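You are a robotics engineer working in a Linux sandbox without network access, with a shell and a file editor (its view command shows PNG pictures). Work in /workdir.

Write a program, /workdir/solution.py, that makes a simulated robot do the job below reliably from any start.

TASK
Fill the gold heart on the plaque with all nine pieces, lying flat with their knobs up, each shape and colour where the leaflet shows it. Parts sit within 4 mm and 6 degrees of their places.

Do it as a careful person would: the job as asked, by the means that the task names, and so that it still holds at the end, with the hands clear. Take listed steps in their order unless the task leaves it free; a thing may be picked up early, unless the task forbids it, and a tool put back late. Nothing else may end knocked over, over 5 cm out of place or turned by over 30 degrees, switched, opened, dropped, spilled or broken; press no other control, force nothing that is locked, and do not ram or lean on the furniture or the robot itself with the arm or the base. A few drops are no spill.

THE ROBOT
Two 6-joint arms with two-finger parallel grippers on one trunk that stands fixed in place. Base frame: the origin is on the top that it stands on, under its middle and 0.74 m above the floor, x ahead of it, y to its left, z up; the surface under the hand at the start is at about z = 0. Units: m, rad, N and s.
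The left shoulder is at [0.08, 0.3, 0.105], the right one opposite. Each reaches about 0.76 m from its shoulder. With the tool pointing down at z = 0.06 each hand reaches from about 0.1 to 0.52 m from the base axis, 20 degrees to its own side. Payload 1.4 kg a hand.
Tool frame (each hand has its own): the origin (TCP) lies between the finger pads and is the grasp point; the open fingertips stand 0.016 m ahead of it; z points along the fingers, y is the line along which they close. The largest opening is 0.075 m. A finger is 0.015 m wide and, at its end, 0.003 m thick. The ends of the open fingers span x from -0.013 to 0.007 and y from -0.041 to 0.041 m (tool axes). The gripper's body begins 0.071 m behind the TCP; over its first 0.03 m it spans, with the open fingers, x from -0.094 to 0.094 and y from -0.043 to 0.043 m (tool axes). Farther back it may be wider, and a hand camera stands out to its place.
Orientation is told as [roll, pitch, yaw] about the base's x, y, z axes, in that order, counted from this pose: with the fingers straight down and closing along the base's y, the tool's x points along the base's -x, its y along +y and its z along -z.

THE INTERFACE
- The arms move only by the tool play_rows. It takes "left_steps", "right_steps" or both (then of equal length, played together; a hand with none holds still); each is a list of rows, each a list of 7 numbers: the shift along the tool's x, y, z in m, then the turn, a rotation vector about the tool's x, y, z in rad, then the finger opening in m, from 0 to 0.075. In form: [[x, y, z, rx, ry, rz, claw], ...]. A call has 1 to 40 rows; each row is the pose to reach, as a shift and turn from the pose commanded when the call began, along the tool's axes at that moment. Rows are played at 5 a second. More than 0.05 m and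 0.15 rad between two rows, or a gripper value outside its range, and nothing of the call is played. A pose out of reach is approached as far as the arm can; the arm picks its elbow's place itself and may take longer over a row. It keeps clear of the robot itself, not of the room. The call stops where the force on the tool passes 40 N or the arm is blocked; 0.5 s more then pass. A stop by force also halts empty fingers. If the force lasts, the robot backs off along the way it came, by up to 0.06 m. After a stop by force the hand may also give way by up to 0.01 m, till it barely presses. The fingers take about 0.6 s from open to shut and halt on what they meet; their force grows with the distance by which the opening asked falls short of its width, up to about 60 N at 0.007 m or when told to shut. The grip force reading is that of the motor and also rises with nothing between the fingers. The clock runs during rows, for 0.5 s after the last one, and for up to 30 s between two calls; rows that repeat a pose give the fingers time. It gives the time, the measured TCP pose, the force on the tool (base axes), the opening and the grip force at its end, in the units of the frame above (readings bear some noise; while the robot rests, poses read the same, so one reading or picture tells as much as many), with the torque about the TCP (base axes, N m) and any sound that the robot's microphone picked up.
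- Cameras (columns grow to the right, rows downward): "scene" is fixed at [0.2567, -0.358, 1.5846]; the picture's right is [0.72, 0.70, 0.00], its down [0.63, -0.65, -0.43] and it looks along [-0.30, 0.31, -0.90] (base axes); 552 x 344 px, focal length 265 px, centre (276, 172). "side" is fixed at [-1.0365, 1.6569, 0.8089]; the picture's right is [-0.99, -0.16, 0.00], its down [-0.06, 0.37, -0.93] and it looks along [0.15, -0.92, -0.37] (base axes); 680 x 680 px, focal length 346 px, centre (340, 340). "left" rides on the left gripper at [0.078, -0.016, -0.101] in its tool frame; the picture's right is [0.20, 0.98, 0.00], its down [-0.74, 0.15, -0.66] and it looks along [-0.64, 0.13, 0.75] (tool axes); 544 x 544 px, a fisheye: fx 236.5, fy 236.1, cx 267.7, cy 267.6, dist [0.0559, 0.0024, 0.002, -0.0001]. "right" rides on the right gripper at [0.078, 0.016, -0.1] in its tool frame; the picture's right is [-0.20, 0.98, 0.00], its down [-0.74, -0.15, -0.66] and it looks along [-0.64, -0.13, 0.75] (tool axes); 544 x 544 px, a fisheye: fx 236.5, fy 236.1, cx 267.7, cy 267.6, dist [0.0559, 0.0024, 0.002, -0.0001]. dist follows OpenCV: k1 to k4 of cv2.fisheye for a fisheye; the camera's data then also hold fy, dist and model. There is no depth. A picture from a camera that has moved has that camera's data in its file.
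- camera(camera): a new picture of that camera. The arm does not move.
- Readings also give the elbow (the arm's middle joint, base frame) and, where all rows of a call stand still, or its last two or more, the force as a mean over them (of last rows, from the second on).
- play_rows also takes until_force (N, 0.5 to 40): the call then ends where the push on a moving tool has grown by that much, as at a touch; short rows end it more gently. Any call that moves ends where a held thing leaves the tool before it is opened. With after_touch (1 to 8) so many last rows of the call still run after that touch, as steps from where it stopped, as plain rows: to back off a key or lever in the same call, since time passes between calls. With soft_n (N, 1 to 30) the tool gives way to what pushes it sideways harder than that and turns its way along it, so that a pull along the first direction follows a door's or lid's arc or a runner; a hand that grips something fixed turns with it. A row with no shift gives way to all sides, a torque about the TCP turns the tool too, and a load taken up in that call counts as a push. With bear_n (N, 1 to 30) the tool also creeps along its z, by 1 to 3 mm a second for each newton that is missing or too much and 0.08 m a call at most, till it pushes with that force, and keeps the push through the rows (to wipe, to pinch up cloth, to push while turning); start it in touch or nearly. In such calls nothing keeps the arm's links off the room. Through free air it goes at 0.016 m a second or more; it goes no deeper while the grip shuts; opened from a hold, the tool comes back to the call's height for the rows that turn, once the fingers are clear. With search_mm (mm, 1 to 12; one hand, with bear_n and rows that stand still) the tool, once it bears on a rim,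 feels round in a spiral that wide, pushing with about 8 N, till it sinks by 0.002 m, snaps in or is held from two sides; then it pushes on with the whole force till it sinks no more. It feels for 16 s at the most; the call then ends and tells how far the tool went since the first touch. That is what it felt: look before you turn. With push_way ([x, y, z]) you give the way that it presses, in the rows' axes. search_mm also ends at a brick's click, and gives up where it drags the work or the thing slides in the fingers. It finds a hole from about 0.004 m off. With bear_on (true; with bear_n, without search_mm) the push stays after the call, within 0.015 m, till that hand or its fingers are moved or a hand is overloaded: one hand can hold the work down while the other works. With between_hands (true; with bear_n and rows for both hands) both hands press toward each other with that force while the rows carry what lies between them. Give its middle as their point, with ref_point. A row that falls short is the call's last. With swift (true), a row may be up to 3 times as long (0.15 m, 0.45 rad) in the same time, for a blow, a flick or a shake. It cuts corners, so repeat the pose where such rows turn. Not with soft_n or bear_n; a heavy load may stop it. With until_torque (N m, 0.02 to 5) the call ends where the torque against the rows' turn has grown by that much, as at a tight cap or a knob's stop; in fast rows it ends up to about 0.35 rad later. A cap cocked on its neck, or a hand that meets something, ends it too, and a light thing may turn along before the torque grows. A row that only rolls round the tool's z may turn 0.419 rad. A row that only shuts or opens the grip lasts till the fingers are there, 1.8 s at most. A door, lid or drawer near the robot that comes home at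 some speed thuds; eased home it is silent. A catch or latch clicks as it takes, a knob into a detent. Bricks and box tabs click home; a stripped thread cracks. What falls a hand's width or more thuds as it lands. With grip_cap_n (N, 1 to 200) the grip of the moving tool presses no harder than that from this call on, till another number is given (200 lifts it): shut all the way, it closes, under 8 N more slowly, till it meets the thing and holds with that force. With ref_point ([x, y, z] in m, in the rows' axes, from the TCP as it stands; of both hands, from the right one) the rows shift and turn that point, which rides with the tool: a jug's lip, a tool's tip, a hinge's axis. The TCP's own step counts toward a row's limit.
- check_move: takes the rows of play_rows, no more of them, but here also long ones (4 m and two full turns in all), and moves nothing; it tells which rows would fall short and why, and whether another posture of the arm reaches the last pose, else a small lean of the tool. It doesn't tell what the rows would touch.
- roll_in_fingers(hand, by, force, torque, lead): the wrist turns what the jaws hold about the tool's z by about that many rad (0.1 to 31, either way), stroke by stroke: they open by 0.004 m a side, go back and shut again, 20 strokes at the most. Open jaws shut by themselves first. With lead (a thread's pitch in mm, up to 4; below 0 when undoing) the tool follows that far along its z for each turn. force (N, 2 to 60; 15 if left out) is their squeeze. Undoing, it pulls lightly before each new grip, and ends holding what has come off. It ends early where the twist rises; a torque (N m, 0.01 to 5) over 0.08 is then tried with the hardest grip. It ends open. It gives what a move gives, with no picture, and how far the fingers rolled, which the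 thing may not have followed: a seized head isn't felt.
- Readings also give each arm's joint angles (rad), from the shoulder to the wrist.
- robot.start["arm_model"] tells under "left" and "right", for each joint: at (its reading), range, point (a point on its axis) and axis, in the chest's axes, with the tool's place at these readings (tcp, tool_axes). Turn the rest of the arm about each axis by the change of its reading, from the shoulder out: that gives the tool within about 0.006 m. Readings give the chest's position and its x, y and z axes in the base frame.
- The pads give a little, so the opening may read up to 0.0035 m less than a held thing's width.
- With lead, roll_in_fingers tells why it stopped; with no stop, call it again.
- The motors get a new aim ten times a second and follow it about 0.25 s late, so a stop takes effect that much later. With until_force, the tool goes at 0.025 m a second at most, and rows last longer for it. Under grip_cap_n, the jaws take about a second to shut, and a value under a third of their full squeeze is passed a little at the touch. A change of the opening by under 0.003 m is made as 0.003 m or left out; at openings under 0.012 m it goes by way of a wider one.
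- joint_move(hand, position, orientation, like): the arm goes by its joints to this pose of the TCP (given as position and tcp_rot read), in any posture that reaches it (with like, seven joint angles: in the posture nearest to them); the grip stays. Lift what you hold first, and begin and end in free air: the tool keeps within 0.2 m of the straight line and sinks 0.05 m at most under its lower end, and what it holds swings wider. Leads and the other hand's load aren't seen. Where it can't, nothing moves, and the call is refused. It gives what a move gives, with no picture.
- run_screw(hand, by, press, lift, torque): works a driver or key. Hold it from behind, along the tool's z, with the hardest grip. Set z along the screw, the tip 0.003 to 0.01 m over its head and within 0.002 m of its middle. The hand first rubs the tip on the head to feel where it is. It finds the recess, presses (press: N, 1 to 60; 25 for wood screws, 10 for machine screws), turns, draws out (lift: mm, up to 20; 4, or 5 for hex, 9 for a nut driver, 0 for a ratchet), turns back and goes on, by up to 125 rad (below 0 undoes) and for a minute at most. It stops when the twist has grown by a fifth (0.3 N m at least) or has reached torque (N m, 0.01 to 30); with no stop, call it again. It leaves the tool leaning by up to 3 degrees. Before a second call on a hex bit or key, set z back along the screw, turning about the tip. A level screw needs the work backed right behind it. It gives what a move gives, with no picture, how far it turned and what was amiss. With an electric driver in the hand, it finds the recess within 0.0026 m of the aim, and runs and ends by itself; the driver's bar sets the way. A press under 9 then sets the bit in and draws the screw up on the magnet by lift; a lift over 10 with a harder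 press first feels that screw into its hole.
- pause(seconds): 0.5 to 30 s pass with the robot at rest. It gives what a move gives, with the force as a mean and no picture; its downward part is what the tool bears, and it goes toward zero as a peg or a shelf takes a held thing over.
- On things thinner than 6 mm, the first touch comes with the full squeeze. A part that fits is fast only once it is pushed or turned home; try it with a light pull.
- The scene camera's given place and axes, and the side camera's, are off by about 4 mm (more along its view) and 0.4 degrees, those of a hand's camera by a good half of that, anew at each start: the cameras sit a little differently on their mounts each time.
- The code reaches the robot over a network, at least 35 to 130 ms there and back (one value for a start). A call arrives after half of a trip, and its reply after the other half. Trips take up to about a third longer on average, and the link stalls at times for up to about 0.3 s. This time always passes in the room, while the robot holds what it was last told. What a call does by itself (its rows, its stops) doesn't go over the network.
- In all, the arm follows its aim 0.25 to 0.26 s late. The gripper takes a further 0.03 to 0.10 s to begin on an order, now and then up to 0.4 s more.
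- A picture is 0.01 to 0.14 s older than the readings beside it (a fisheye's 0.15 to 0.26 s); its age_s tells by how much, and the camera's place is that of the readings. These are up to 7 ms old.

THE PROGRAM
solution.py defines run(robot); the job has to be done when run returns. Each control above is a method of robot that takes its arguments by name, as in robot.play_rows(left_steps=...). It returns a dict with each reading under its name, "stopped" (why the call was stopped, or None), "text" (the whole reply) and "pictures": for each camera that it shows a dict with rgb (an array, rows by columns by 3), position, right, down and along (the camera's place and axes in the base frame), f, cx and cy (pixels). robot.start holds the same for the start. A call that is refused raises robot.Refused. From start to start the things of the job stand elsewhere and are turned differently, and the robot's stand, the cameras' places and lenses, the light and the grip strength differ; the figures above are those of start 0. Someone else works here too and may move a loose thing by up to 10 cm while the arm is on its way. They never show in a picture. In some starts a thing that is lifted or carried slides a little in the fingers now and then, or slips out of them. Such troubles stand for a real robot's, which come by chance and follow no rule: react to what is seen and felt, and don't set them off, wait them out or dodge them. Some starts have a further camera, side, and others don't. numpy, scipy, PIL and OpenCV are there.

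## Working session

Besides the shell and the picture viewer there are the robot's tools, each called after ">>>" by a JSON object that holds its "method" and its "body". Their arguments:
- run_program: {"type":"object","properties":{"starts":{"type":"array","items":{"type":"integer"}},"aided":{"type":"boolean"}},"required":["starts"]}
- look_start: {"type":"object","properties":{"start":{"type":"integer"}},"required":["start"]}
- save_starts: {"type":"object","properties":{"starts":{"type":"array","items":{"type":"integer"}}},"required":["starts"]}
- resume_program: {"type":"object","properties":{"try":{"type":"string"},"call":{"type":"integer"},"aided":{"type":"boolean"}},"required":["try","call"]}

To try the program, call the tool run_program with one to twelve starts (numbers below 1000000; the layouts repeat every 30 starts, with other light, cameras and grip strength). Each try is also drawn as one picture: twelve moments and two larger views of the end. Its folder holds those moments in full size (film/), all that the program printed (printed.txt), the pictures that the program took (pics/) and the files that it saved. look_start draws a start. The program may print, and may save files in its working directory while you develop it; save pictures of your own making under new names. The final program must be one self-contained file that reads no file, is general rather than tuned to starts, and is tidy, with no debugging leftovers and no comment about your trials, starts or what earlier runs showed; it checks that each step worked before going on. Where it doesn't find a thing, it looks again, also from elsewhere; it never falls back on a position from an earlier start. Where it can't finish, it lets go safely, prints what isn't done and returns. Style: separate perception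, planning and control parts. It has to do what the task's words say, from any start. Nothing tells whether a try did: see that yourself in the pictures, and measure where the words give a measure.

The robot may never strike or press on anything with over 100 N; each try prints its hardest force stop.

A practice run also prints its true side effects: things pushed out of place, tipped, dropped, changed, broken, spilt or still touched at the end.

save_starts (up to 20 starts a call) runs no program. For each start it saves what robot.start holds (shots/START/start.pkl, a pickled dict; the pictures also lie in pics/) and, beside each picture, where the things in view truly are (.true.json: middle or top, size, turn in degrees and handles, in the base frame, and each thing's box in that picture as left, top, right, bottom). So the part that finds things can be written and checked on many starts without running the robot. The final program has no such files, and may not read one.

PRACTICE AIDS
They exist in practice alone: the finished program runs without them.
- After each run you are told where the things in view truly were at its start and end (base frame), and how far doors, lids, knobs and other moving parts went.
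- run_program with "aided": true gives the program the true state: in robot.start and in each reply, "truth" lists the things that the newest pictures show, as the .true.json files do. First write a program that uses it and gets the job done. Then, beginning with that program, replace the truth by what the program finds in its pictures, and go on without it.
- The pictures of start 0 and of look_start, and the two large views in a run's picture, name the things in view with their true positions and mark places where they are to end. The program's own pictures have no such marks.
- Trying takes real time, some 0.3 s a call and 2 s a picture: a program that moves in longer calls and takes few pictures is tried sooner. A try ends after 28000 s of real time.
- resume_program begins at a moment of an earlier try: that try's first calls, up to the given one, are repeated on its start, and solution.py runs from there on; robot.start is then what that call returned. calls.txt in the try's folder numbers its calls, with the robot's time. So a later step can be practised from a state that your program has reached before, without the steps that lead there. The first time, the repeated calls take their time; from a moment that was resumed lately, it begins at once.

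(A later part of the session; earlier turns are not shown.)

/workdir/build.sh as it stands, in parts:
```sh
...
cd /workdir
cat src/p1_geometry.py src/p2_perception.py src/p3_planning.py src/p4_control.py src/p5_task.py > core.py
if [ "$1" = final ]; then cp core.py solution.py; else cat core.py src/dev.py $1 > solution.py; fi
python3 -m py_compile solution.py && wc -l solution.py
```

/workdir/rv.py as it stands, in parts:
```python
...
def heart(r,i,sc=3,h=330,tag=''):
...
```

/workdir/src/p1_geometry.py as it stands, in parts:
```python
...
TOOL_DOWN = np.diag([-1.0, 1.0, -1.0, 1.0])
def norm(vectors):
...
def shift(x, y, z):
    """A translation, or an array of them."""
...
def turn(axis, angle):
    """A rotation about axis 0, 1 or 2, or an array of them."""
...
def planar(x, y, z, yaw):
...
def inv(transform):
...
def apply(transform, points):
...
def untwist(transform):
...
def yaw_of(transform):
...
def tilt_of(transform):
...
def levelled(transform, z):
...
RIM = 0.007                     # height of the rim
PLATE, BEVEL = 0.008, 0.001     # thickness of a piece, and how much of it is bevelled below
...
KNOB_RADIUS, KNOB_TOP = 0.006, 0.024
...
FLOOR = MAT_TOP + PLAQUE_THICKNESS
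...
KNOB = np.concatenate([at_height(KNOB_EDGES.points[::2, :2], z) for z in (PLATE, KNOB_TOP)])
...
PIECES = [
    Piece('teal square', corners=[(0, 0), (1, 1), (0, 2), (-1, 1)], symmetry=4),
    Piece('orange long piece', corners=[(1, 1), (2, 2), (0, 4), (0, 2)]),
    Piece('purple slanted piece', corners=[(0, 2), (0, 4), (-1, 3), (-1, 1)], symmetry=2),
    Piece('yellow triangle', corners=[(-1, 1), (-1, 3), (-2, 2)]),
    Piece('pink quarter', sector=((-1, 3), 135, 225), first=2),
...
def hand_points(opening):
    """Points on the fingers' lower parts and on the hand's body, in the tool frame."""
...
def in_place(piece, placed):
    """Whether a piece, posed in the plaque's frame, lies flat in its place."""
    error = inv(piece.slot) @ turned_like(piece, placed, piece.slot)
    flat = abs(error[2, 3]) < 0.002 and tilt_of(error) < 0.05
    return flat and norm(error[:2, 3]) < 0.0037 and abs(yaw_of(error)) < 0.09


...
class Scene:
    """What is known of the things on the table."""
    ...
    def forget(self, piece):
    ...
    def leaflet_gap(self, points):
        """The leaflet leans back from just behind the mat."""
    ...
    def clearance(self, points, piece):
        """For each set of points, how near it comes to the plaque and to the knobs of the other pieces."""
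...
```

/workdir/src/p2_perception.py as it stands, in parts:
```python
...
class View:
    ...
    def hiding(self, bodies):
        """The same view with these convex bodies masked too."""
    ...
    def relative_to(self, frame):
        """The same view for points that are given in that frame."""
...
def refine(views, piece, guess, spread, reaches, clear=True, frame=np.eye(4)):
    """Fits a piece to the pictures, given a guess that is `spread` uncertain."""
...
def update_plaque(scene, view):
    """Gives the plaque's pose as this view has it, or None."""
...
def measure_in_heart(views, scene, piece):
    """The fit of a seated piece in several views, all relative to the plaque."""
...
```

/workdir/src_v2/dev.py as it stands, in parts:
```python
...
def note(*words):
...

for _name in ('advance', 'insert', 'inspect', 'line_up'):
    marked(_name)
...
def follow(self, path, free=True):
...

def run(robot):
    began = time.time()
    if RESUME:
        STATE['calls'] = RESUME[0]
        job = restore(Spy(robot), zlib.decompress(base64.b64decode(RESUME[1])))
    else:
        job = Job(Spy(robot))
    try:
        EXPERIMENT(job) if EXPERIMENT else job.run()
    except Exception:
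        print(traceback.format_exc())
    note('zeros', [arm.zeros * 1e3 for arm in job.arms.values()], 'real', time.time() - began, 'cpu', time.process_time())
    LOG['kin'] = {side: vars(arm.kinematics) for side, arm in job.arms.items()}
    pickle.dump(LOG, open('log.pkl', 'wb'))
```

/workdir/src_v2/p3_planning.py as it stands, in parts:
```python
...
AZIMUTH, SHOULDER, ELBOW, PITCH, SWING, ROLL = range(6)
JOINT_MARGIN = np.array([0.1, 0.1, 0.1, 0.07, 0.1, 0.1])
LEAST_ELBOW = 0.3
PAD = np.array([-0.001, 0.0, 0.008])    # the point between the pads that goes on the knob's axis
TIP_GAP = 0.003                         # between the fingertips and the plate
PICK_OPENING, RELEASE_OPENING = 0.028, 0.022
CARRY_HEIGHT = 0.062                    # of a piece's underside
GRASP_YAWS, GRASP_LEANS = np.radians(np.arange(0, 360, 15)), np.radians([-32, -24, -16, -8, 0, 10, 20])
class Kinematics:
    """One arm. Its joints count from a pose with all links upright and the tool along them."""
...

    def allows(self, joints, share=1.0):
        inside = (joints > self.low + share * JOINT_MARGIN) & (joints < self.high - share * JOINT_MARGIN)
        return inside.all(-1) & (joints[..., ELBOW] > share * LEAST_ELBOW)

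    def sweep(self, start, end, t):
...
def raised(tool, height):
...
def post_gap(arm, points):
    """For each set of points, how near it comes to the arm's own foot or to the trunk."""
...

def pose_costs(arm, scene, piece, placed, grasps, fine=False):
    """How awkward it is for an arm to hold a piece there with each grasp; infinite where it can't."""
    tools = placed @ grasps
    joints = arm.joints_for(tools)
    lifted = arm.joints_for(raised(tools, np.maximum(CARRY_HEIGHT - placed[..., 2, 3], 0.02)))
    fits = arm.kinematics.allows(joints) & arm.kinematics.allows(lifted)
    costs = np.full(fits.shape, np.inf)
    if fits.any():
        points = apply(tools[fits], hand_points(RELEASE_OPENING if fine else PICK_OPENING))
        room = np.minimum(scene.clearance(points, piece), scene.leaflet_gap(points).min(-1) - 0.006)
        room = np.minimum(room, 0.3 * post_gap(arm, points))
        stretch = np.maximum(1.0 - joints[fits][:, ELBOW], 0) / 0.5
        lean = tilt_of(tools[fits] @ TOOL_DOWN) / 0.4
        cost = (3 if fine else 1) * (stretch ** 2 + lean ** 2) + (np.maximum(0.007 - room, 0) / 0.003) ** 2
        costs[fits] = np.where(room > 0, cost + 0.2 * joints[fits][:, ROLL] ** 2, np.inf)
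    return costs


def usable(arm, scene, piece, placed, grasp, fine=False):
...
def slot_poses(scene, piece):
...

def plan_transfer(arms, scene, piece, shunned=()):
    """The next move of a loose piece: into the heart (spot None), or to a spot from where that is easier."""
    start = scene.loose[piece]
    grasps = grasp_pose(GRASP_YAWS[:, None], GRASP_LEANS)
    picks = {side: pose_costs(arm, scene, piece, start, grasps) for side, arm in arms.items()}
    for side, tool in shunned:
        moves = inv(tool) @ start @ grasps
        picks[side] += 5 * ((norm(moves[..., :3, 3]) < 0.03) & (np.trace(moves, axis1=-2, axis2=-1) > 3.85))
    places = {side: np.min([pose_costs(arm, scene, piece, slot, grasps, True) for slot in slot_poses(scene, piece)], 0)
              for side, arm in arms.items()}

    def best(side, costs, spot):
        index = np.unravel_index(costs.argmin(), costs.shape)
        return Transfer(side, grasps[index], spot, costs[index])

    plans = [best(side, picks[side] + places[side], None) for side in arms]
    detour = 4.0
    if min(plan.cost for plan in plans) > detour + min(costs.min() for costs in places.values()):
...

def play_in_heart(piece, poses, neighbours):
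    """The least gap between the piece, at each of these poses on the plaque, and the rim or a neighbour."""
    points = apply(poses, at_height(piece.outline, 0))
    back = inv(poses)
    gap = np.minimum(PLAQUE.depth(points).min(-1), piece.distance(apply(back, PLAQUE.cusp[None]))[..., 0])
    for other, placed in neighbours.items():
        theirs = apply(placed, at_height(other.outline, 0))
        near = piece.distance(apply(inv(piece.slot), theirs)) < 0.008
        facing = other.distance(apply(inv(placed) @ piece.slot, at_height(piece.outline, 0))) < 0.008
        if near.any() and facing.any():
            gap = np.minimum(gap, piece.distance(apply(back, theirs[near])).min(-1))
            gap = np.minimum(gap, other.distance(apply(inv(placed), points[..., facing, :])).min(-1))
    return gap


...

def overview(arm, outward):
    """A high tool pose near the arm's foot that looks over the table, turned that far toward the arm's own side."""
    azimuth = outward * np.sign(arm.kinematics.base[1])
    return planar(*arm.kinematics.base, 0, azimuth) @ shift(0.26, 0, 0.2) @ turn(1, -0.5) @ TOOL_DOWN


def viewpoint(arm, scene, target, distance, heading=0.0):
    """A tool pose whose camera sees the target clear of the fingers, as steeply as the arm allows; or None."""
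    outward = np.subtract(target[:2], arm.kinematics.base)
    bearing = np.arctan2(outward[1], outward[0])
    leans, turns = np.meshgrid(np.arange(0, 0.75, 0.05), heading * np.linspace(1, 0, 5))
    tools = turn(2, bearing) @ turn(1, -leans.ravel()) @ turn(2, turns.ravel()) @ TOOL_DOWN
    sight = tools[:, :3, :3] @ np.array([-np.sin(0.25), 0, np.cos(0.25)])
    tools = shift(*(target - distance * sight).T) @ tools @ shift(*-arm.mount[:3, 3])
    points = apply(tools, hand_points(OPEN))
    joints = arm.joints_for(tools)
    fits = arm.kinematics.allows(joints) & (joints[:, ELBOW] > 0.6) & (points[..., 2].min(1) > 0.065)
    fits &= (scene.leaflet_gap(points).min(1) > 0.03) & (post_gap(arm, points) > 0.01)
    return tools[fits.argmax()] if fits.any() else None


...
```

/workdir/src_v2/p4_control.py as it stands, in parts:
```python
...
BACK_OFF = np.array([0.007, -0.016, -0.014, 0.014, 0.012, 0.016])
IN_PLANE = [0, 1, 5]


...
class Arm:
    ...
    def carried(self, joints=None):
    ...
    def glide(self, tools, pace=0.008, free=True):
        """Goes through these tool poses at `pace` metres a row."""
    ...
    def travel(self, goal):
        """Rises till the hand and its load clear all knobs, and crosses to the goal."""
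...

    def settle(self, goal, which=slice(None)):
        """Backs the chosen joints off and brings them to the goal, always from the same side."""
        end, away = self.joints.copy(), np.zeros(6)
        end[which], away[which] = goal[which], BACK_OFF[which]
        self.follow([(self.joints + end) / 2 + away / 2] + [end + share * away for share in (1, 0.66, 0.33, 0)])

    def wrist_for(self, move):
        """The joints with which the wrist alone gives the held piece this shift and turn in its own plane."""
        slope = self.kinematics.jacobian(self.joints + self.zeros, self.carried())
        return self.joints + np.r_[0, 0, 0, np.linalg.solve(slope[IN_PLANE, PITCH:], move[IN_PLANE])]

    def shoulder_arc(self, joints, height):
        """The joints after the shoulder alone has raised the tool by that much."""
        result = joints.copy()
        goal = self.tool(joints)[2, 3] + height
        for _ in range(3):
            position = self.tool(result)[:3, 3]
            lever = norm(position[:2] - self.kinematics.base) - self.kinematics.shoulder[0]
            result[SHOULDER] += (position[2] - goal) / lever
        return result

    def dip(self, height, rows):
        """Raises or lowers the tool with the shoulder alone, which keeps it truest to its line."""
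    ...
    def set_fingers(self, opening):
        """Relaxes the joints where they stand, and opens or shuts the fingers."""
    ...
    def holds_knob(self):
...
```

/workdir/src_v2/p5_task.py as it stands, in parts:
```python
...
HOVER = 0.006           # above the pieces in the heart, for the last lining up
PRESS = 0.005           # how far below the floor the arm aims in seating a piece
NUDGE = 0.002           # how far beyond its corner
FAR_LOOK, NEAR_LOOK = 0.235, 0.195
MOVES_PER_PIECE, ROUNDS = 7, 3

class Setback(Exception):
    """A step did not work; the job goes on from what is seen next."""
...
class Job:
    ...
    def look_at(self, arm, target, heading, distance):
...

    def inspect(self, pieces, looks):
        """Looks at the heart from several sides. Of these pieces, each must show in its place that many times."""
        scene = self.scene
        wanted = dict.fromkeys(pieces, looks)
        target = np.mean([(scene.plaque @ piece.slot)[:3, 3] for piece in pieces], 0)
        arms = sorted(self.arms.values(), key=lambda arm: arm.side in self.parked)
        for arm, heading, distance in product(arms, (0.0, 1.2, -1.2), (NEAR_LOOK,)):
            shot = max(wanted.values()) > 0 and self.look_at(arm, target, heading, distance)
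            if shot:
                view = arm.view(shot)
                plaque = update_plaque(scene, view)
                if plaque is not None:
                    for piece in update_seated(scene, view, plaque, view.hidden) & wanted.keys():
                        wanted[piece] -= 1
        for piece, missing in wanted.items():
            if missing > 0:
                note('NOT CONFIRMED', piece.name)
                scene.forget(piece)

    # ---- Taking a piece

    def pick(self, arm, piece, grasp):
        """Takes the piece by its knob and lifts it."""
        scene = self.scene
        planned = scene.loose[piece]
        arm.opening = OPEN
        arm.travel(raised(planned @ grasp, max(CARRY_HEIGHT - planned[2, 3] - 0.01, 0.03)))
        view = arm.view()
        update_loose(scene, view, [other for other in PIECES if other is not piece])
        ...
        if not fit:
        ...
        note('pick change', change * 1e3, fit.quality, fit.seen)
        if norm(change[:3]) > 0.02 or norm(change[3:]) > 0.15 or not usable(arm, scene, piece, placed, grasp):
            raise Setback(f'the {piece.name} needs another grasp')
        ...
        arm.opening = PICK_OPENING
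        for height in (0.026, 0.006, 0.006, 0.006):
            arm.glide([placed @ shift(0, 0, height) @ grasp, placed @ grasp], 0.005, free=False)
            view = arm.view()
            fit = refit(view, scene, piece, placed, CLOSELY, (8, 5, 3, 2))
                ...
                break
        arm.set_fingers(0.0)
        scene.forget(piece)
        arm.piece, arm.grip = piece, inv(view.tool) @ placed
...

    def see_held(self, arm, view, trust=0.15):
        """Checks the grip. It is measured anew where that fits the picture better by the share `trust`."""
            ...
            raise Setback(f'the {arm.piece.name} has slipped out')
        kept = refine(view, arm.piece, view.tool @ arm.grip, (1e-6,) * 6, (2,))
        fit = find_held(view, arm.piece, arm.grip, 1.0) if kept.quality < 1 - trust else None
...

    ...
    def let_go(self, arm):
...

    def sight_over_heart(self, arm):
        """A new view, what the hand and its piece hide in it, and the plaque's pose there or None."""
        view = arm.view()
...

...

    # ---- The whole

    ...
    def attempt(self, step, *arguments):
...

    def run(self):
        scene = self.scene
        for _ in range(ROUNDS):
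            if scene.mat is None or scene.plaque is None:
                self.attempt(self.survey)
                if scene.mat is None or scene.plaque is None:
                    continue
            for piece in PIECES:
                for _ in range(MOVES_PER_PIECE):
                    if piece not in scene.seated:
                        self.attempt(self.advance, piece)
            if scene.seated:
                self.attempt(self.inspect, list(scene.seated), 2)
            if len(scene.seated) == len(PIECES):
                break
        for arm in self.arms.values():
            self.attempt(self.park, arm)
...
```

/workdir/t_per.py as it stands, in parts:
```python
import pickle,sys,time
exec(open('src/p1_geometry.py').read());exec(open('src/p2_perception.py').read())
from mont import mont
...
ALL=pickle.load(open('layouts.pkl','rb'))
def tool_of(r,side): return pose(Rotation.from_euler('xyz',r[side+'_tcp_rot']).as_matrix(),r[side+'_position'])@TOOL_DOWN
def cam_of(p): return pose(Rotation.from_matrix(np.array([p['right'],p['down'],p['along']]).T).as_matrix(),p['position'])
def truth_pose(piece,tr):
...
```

```bash
cd /workdir && python3 - <<'E'
p=open('src/p1_geometry.py').read()
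p=p.replace('''    flat = abs(error[2, 3]) < 0.002 and tilt_of(error) < 0.05
''','''    flat = apply(error, piece.body)[:, 2].max() < PLATE + RIM / 2
''')
open('src/p1_geometry.py','w').write(p)

p=open('src/p3_planning.py').read()
p=p.replace("CARRY_HEIGHT = 0.062 ","ENTRY_TILT, ENTRY_PLAY = 0.17, 0.0035   # of a piece that enters the heart corner first\nCARRY_HEIGHT = 0.062 ")
p=p.replace('''    def allows(self, joints, share=1.0):
        inside = (joints > self.low + share * JOINT_MARGIN) & (joints < self.high - share * JOINT_MARGIN)
        return inside.all(-1) & (joints[..., ELBOW] > share * LEAST_ELBOW)
''','''    def slack(self, joints):
        """How far the joints are from the nearest end of a range."""
        return np.minimum(np.minimum(joints - self.low, self.high - joints).min(-1), joints[..., ELBOW] - LEAST_ELBOW)
''')
p=p.replace("JOINT_MARGIN = np.array([0.1, 0.1, 0.1, 0.07, 0.1, 0.1])\nLEAST_ELBOW = 0.3\n","LEAST_SLACK, LEAST_ELBOW = 0.04, 0.25\n")
a=p.index("def pose_costs");b=p.index("def plan_transfer")
p=p[:a]+'''def tipped(corner, forward, height, tilt):
    """A piece's pose against its place, with that corner so far forward and up, and the rest tilted up behind it."""
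    return corner.frame @ shift(forward, 0, height) @ turn(1, tilt) @ inv(corner.frame)


def pose_costs(arm, scene, piece, placed, grasps, opening=PICK_OPENING):
    """How awkward it is for an arm to hold a piece there with each grasp; infinite where it can't."""
    tools = placed @ grasps
    joints = arm.joints_for(tools)
    lifted = arm.joints_for(raised(tools, np.maximum(CARRY_HEIGHT - placed[..., 2, 3], 0.02)))
    slack = np.minimum(arm.kinematics.slack(joints), arm.kinematics.slack(lifted))
    fits = slack > LEAST_SLACK
    costs = np.full(fits.shape, np.inf)
    if fits.any():
        points = apply(tools[fits], hand_points(opening))
        room = np.minimum(scene.clearance(points, piece), scene.leaflet_gap(points).min(-1) - 0.006)
        room = np.minimum(room, 0.3 * post_gap(arm, points))
        strains = [np.maximum(1.0 - joints[fits][:, ELBOW], 0) / 0.5, tilt_of(tools[fits] @ TOOL_DOWN) / 0.4,
                   np.maximum(0.007 - room, 0) / 0.003, np.maximum(0.25 - slack[fits], 0) / 0.1,
                   joints[fits][:, ROLL] / 2.2]
        costs[fits] = np.where(room > 0, np.square(strains).sum(0), np.inf)
    return costs


def seating_costs(arm, scene, piece, grasps, corner):
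    """The same for putting a piece into the heart with that corner first."""
    slot = scene.plaque @ piece.slot
    entry = slot @ tipped(corner, -corner.mitre * ENTRY_PLAY, RIM / 2, ENTRY_TILT)
    return (1.5 * pose_costs(arm, scene, piece, slot, grasps, RELEASE_OPENING)
            + 0.7 * pose_costs(arm, scene, piece, entry, grasps, 2 * KNOB_RADIUS))


def same_looks(piece):
    return turn(2, 2 * np.pi * np.arange(piece.symmetry) / piece.symmetry)


'''+p[b:]
p=p.replace('''    places = {side: np.min([pose_costs(arm, scene, piece, slot, grasps, True) for slot in slot_poses(scene, piece)], 0)
              for side, arm in arms.items()}''','''    places = {side: seating_costs(arm, scene, piece, same_looks(piece)[:, None, None] @ grasps, piece.corners[0]).min(0)
              for side, arm in arms.items()}''')
a=p.index("def play_in_heart");b=p.index("def overview")
p=p[:a]+p[b:]
p=p.replace("fits = arm.kinematics.allows(joints) & (joints[:, ELBOW] > 0.6)","fits = (arm.kinematics.slack(joints) > 0.08) & (joints[:, ELBOW] > 0.6)")
open('src/p3_planning.py','w').write(p)

p=open('src/p4_control.py').read()
a=p.index("    def wrist_for");b=p.index("    def shoulder_arc")
p=p[:a]+p[b:]
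p=p.replace("IN_PLANE = [0, 1, 5]\n","")
a=p.index("    def settle");b=p.index("    def shoulder_arc")
p=p[:a]+'''    def settle(self, goal):
        """Backs the joints off and brings them to the goal, always from the same side."""
        self.follow([(self.joints + goal + BACK_OFF) / 2] + [goal + share * BACK_OFF for share in (1, 0.66, 0.33, 0)])

'''+p[b:]
open('src/p4_control.py','w').write(p)

p=open('src/p5_task.py').read()
p=p.replace('''PRESS = 0.005           # how far below the floor the arm aims in seating a piece
NUDGE = 0.002           # how far beyond its corner
''','''PRESS = 0.003           # how far below the floor the arm aims in seating a piece
PUSH = 0.004            # and how far beyond the nook
''')
a=p.index("    def inspect(");b=p.index("    # ---- Taking a piece")
p=p[:a]+'''    def inspect(self):
        """Looks at the heart from both sides, and from more where a piece doesn't show flat in its place."""
        scene, views, fits = self.scene, [], {}
        arms = sorted(self.arms.values(), key=lambda arm: arm.side in self.parked)
        for arm, offset in product(arms, ((0, 0.09), (0, -0.09), (-0.07, 0), (0.06, 0))):
            outward = scene.plaque[:2, 3] - arm.kinematics.base
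            target = scene.plaque[:3, 3] + turn(2, np.arctan2(outward[1], outward[0]))[:3, :2] @ offset
            shot = self.look_at(arm, target, 0.0, NEAR_LOOK)
            view = shot and arm.view(shot)
            plaque = view and update_plaque(scene, view)
            if plaque is not None:
                views.append(view.relative_to(plaque))
            if plaque is not None and len(views) > 1:
                fits = {piece: measure_in_heart(views[-3:], scene, piece) for piece in scene.seated}
                for piece, fit in fits.items():
                    note('      flat', piece.name, fit.quality, fit.seen, untwist(inv(piece.slot) @ fit.pose) * 1e3, apply(fit.pose, piece.body)[:, 2].max() * 1e3 - 8)
                fits = {piece: fit for piece, fit in fits.items() if fit.quality > 0.7 and fit.seen > 0.4}
                if sum(in_place(piece, fit.pose) for piece, fit in fits.items()) == len(scene.seated):
                    break
        for piece in list(scene.seated):
            if piece in fits and in_place(piece, fits[piece].pose):
                scene.seated[piece] = levelled(fits[piece].pose, 0)
            else:
                note('NOT CONFIRMED', piece.name)
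                scene.forget(piece)

'''+p[b:]
p=p.replace("or not usable(arm, scene, piece, placed, grasp):","or np.isinf(pose_costs(arm, scene, piece, placed, grasp[None])):")
p=p.replace('''        for height in (0.026, 0.006, 0.006, 0.006):
            arm.glide([placed @ shift(0, 0, height) @ grasp, placed @ grasp], 0.005, free=False)
''','''        aim = grasp
        for height in (0.026, 0.006, 0.006, 0.006):
            arm.glide([placed @ shift(0, 0, height) @ aim, placed @ aim], 0.005, free=False)
            aimed = placed @ aim
''')
p=p.replace('''                break
        arm.set_fingers(0.0)''','''                break
            aim = aim @ shift(*-0.6 * np.clip(apply(inv(aimed) @ view.tool, PAD[None])[0] - PAD, -0.005, 0.005))
        arm.set_fingers(0.0)''')
p=p.replace("kept = refine(view, arm.piece,","kept = refine([view], arm.piece,")
a=p.index("    def sight_over_heart");b=p.index("    # ---- The whole")
p=p[:a]+'''    def plaque_below(self, arm, view):
        """The plaque's pose, or None, in a view past the held piece."""
        return update_plaque(self.scene, view.hiding(apply(arm.carried(), body) for body in (arm.piece.body, KNOB)))

    def bring_over_heart(self, arm, corner):
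        """Carries the piece to above its place, following the plaque if that has moved."""
        scene, piece, height = self.scene, arm.piece, CARRY_HEIGHT
        for _ in range(5):
            grips = arm.grip @ same_looks(piece)
            costs = seating_costs(arm, scene, piece, inv(grips), corner)
            if np.isinf(costs.min()):
                break
            arm.grip = grips[costs.argmin()]
            over = scene.plaque @ piece.slot @ tipped(corner, 0, height - FLOOR, ENTRY_TILT)
            arm.travel(over @ inv(arm.grip))
            view = arm.view()
            self.see_held(arm, view)
            before, plaque = scene.plaque, self.plaque_below(arm, view)
            if plaque is not None and np.abs(plaque - before)[:2, 3].max() < 0.015:
                return plaque @ piece.slot
            height = CARRY_HEIGHT + (0.05 if plaque is None else 0)
        raise Setback(f'the {piece.name} could not be brought over its place')

    def line_up(self, arm, corner, entry):
        """Brings the piece to where a dip of the shoulder takes it to the entry pose; gives its place as seen."""
        def ready(tolerance):
            above = (inv(slot) @ arm.carried() @ corner.frame)[2, 3] - (entry @ corner.frame)[2, 3]
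            miss = untwist(inv(slot @ entry @ corner.frame) @ arm.carried(arm.shoulder_arc(arm.joints, -above)) @ corner.frame)
            note('   crossing', miss * 1e3, 'above', above * 1e3)
            return above > HOVER / 2 and norm(miss[:2]) < tolerance and norm(miss[3:]) < 0.04

        for _ in range(5):
            view = arm.view()
            self.see_held(arm, view)
            before, plaque = self.scene.plaque, self.plaque_below(arm, view)
            if plaque is None or np.abs(plaque - before)[:2, 3].max() > 0.015:
                return None
            slot = plaque @ arm.piece.slot
            if ready(0.0016):
                break
            for _ in range(4):
                arm.settle(arm.shoulder_arc(arm.joints_for(slot @ entry @ inv(arm.grip)), HOVER))
                if ready(0.0012):
                    break
        return slot

    def seat(self, arm, corner, play, push):
        """Lowers the piece with one corner first, pushes that into its nook and lays the rest down behind it."""
        piece, back = arm.piece, -corner.mitre * play
        slot = self.bring_over_heart(arm, corner)
        entry = tipped(corner, back, RIM, ENTRY_TILT)
        arm.glide([slot @ raised(entry, height) @ inv(arm.grip) for height in (0.022, HOVER + 0.002)], 0.006)
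        slot = self.line_up(arm, corner, entry)
        if slot is None:
            return False
        def tell(what):
            note(what, untwist(inv(slot @ corner.frame) @ arm.carried() @ corner.frame) * 1e3)
        arm.dip(RIM / 2 - (inv(slot) @ arm.carried() @ corner.frame)[2, 3], 6)
        tell('dipped')
        if (inv(slot) @ arm.carried() @ corner.frame)[2, 3] > RIM - BEVEL:
            return False
        arm.glide([slot @ tipped(corner, push, RIM / 2, ENTRY_TILT) @ inv(arm.grip)], 0.002, free=False)
        tell('pushed')
        stages = [tipped(corner, push, RIM / 4, ENTRY_TILT / 2), tipped(corner, push, 0, 0),
                  tipped(piece.corners[0], PUSH, -PRESS, 0)]
        arm.glide([slot @ stage @ inv(arm.grip) for stage in stages], 0.004, free=False)
        tell('levelled')
        plaque = self.plaque_below(arm, arm.view())
        placed = inv(slot if plaque is None else plaque @ piece.slot) @ arm.carried()
        note('down', untwist(placed) * 1e3, apply(placed, piece.body)[:, 2].max() * 1e3 - 8)
        return arm.holds_knob() and apply(placed, piece.body)[:, 2].max() < PLATE + RIM - 0.002

    def insert(self, arm):
        """Seats the held piece, leading with its other corners too if it needs more room; lets go and checks it."""
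        scene, piece = self.scene, arm.piece
        first = piece.corners[0]
        for number, corner in enumerate([first, first] + piece.corners[1:] + [first]):
            if corner is first or np.isfinite(seating_costs(arm, scene, piece, inv(arm.grip)[None], corner)):
                if self.seat(arm, corner, ENTRY_PLAY * (1.3 if number else 1), PUSH * (1.6 if number else 1)):
                    break
                note('NOT SEATED', number)
                arm.dip(0.016, 3)
        else:
            raise Setback(f'the {piece.name} does not go in')
        self.let_go(arm)
        scene.seated[piece] = piece.slot
        self.inspect()

'''+p[b:]
a=p.index("    def run(self):");b=p.index("def run(robot)")
p=p[:a]+'''    def run(self):
        scene = self.scene
        for _ in range(3):
            if scene.mat is None or scene.plaque is None:
                self.attempt(self.survey)
        moves_left = dict.fromkeys(PIECES, MOVES_PER_PIECE if scene.mat is not None and scene.plaque is not None else 0)
        while piece := next((piece for piece in PIECES if piece not in scene.seated and moves_left[piece]), None):
            moves_left[piece] -= 1
            self.attempt(self.advance, piece)
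        for arm in self.arms.values():
            self.attempt(self.park, arm)
        missing = [piece.name for piece in PIECES if piece not in scene.seated]
        print('Not in place: ' + ', '.join(missing) if missing else 'All nine pieces lie in the heart.')


'''+p[b:]
p=p.replace("MOVES_PER_PIECE, ROUNDS = 7, 3","MOVES_PER_PIECE = 10")
open('src/p5_task.py','w').write(p)
p=open('src/dev.py').read()
p=p.replace("'inspect', 'line_up'","'inspect', 'seat'")
open('src/dev.py','w').write(p)
E
./build.sh
cat > t_plan.py <<'E'
import sys
from t_per import *
exec(open('src/p3_planning.py').read())
class A:
    def __init__(s,st,side): s.kinematics=Kinematics(st,side);s.mount=inv(tool_of(st,side))@cam_of(st['pictures'][side])
    def joints_for(s,T): return s.kinematics.joints(T)
def scene_of(k):
    sc=Scene();t=ALL[k]['heart plaque'];sc.plaque=planar(*t['centre'][:2],FLOOR,np.radians(t['yaw']));sc.mat=np.array(ALL[k]['heart mosaic project board']['centre'][:2])
    for p in PIECES:
        T,tl=truth_pose(p,ALL[k])
        if T is not None: sc.loose[p]=T
    return sc
def simulate(arms,sc):
    out=[]
    for p in PIECES:
        s=''
        for n in range(4):
            if p not in sc.loose: break
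            pl=plan_transfer(arms,sc,p)
            if pl is None: s+='NONE';break
            tau=np.degrees(np.arcsin(pl.grasp[2,0]))
            s+=f'{pl.side[0]}{tau:.0f}'
            if pl.spot is None: s+=f'({pl.cost:.0f})';break
            sc.loose[p]=pl.spot;s+='>'
        sc.loose.pop(p,None);sc.seated[p]=p.slot;out.append(s)
    return ' '.join(out)
st=pickle.load(open('shots/0/start.pkl','rb'));arms={s:A(st,s) for s in('left','right')}
if __name__=='__main__':
  for p in PIECES: print(p.name,[(round(np.degrees(yaw_of(c.frame))),round(c.mitre,2)) for c in p.corners])
  for k in range(30):
    t0=time.time();print(k,simulate(arms,scene_of(k)),f'{time.time()-t0:.1f}s')
E
python3 t_plan.py
```

```text
1626 solution.py
teal square [(-90, np.float64(1.41)), (0, np.float64(1.41)), (90, np.float64(1.41)), (-180, np.float64(1.41))]
orange long piece [(-90, np.float64(1.41)), (0, np.float64(1.41)), (112, np.float64(2.61)), (-158, np.float64(1.08))]
purple slanted piece [(-22, np.float64(1.08)), (68, np.float64(2.61)), (158, np.float64(1.08)), (-112, np.float64(2.61))]
yellow triangle [(-68, np.float64(2.61)), (68, np.float64(2.61)), (-180, np.float64(1.41))]
pink quarter [(-90, np.float64(1.41)), (0, np.float64(1.41)), (90, np.float64(1.41))]
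red quarter [(-90, np.float64(1.41)), (0, np.float64(1.41)), (180, np.float64(1.41))]
blue quarter [(-90, np.float64(1.41)), (90, np.float64(1.41)), (-180, np.float64(1.41))]
pink wedge [(-68, np.float64(2.61)), (45, np.float64(1.41)), (180, np.float64(1.41))]
green wedge [(-113, np.float64(2.61)), (0, np.float64(1.41)), (135, np.float64(1.41))]
0 l-16(3) r-8>l-16(2) l-8(1) l-16(2) l-16(1) r-24(3) l-8(1) r-32(6) l-8(2) 1.9s
1 l0(0) r-16(2) l-8(2) l-16(3) l0(0) l20(7) l-16(2) l-24(5) l-16(2) 2.2s
2 l0(0) r0>l-16(3) l-8(1) l0(1) l0(1) l-16(3) l-8(1) r-32>l-8(1) l-16(2) 1.5s
3 l0(0) r-8(2) l0(0) l0(1) l0(1) l-8(2) l-8(2) r-16(2) l0(1) 0.3s
4 l0(0) r-8(1) l-8(1) r-8(2) l0(0) r-16(2) l-8(1) l-16(2) l-8(1) 0.2s
5 l0(0) r-8(1) l0(0) l-8(2) l0(0) r-16(2) l0(2) r-16(2) l-8(5) 1.6s
6 l-8(1) r-8(1) l-8(1) r-8(1) l0(1) r-16(2) l-16(2) l-32(7) l-16(3) 1.2s
7 l0(0) r-8(1) l-8(0) r-8(2) l0(0) r-16(2) l-8(1) r-8(1) l-8(4) 0.2s
8 l0(0) r-16(2) l-8(1) l-16(2) l0(0) l-24(5) l-8(1) r-8>l-8(1) l-16(2) 2.0s
9 l-8(1) r-8(1) l-8(1) r10(2) l-8(1) r20(7) l-24(6) r-8(1) l-16(2) 1.6s
10 l0(0) r-8(1) l0(0) l0(1) l0(1) l-8(1) l-8(1) l10(3) l0(1) 0.2s
11 l0(0) r-8(1) l-8(0) r-16(2) l0(0) r-16(2) r-16(4) l-16(2) l-8(1) 0.2s
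12 l0(0) r-8(1) l-8(1) r-16(2) l0(0) r-24(4) l-8(3) r-24(5) r-32(6) 1.4s
13 l-8(1) r0(1) l-16(2) r-8(1) l-8(1) r-8(1) l0>r-8(1) r-24(4) l20>r-8(1) 2.4s
14 l-8(1) r-8(1) l-8(1) r-8(1) l-8(1) r-16(2) l-16(4) r10(5) l-24(5) 2.3s
15 l0(0) r-16(3) l-8(0) l-16(4) l0(1) r-24>l-8(1) l-8(1) r-16(4) l-8(1) 0.9s
16 l0(0) r0(1) l-8(1) r-8(1) l0(1) r-16(3) l-8(1) r-16(2) l-8(1) 0.2s
17 l-16(2) r20(6) l-24(4) r-24(4) r-32(6) r-16(3) l-16(3) r-16(2) l-16(3) 0.4s
18 l0(0) r0(1) l-8(0) r-8(1) l0(0) r-8(1) l-8(2) r0(1) l-16(2) 0.2s
19 l0(0) r-8(1) l-8(1) r-16(3) l0(1) r-24(6) l-8(1) r-24(5) l-24(4) 2.2s
20 l0(0) r-16(2) l0(0) l-16(2) l0(1) l20(5) l-16(2) r-24(4) l0(4) 1.0s
21 l0(0) r-8(1) l-8(0) r-16(3) l0(1) r-24>l-16(2) l-16(2) r-16(2) l-8(6) 2.1s
22 l-8(1) r-8(1) l-16(2) r0(1) l0(1) r0(4) l-24(6) r0(1) l0>r-8(1) 2.2s
23 l-8(1) r-8(1) l-8(1) r-8(1) l-8(1) r-16(3) r-24(5) l20(6) l-24(5) 2.6s
24 l0(0) r-16(2) l-8(1) r0>l0(1) l0(0) l20(5) l-8(2) l-16(3) l-8(5) 1.2s
25 l0(0) r-16(3) l-8(0)  l0(1) l-24(4) l-16(2) l20(7) l-8(1) 0.9s
26 l-8(0) r0>l-8(0) l-8(0) l0(0) l0(1) l-8(1) l-8(1) l-24(6) l10(4) 1.8s
27 l0(0) r-16(3) l-8(1) l-16(3) l0(0) r0>l-8(1) l-8(1) r-16>l-8(1) l-24>l-8(1) 3.0s
28 l0(0) r-8(1) l-8(0) l-16(2) l0(0) r-16(2) l-8(1) l-16(2) l-8(1) 0.1s
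29 l0(0) r-8(1) l0(1) l0(2)  l-16(2) l10(2) r-16(2) l-8(1) 0.1s
```

```bash
cd /workdir; ls; wc -l src/*.py solution.py; cat build.sh
```

```text
__pycache__
an.py
an2.pkl
an2.py
an3.py
an4.py
armdev.py
base.py
body.py
build.sh
cal1.pkl
cal1.py
cal1_14.pkl
cal1_24.pkl
cal1_28.pkl
cal2.py
cal3.py
cdata.pkl
cdata.py
chk.py
col.py
core.py
fing.pkl
fing.py
fing2.py
kin.py
layouts.pkl
mont.py
pics
plot.py
q.pkl
q.py
q.txt
rect.py
resume.py
runs
rv.py
shots
solution.py
src
src_v1
src_v2
start0
t_per.py
t_plan.py
v
vis0.py
   114 src/dev.py
   343 src/p1_geometry.py
   439 src/p2_perception.py
   215 src/p3_planning.py
   157 src/p4_control.py
   358 src/p5_task.py
  1626 solution.py
  3252 total
#!/bin/bash
cd /workdir
cat src/p1_geometry.py src/p2_perception.py src/p3_planning.py src/p4_control.py src/p5_task.py > core.py
if [ "$1" = final ]; then cp core.py solution.py; else cat core.py src/dev.py $1 > solution.py; fi
python3 -m py_compile solution.py && wc -l solution.py
```

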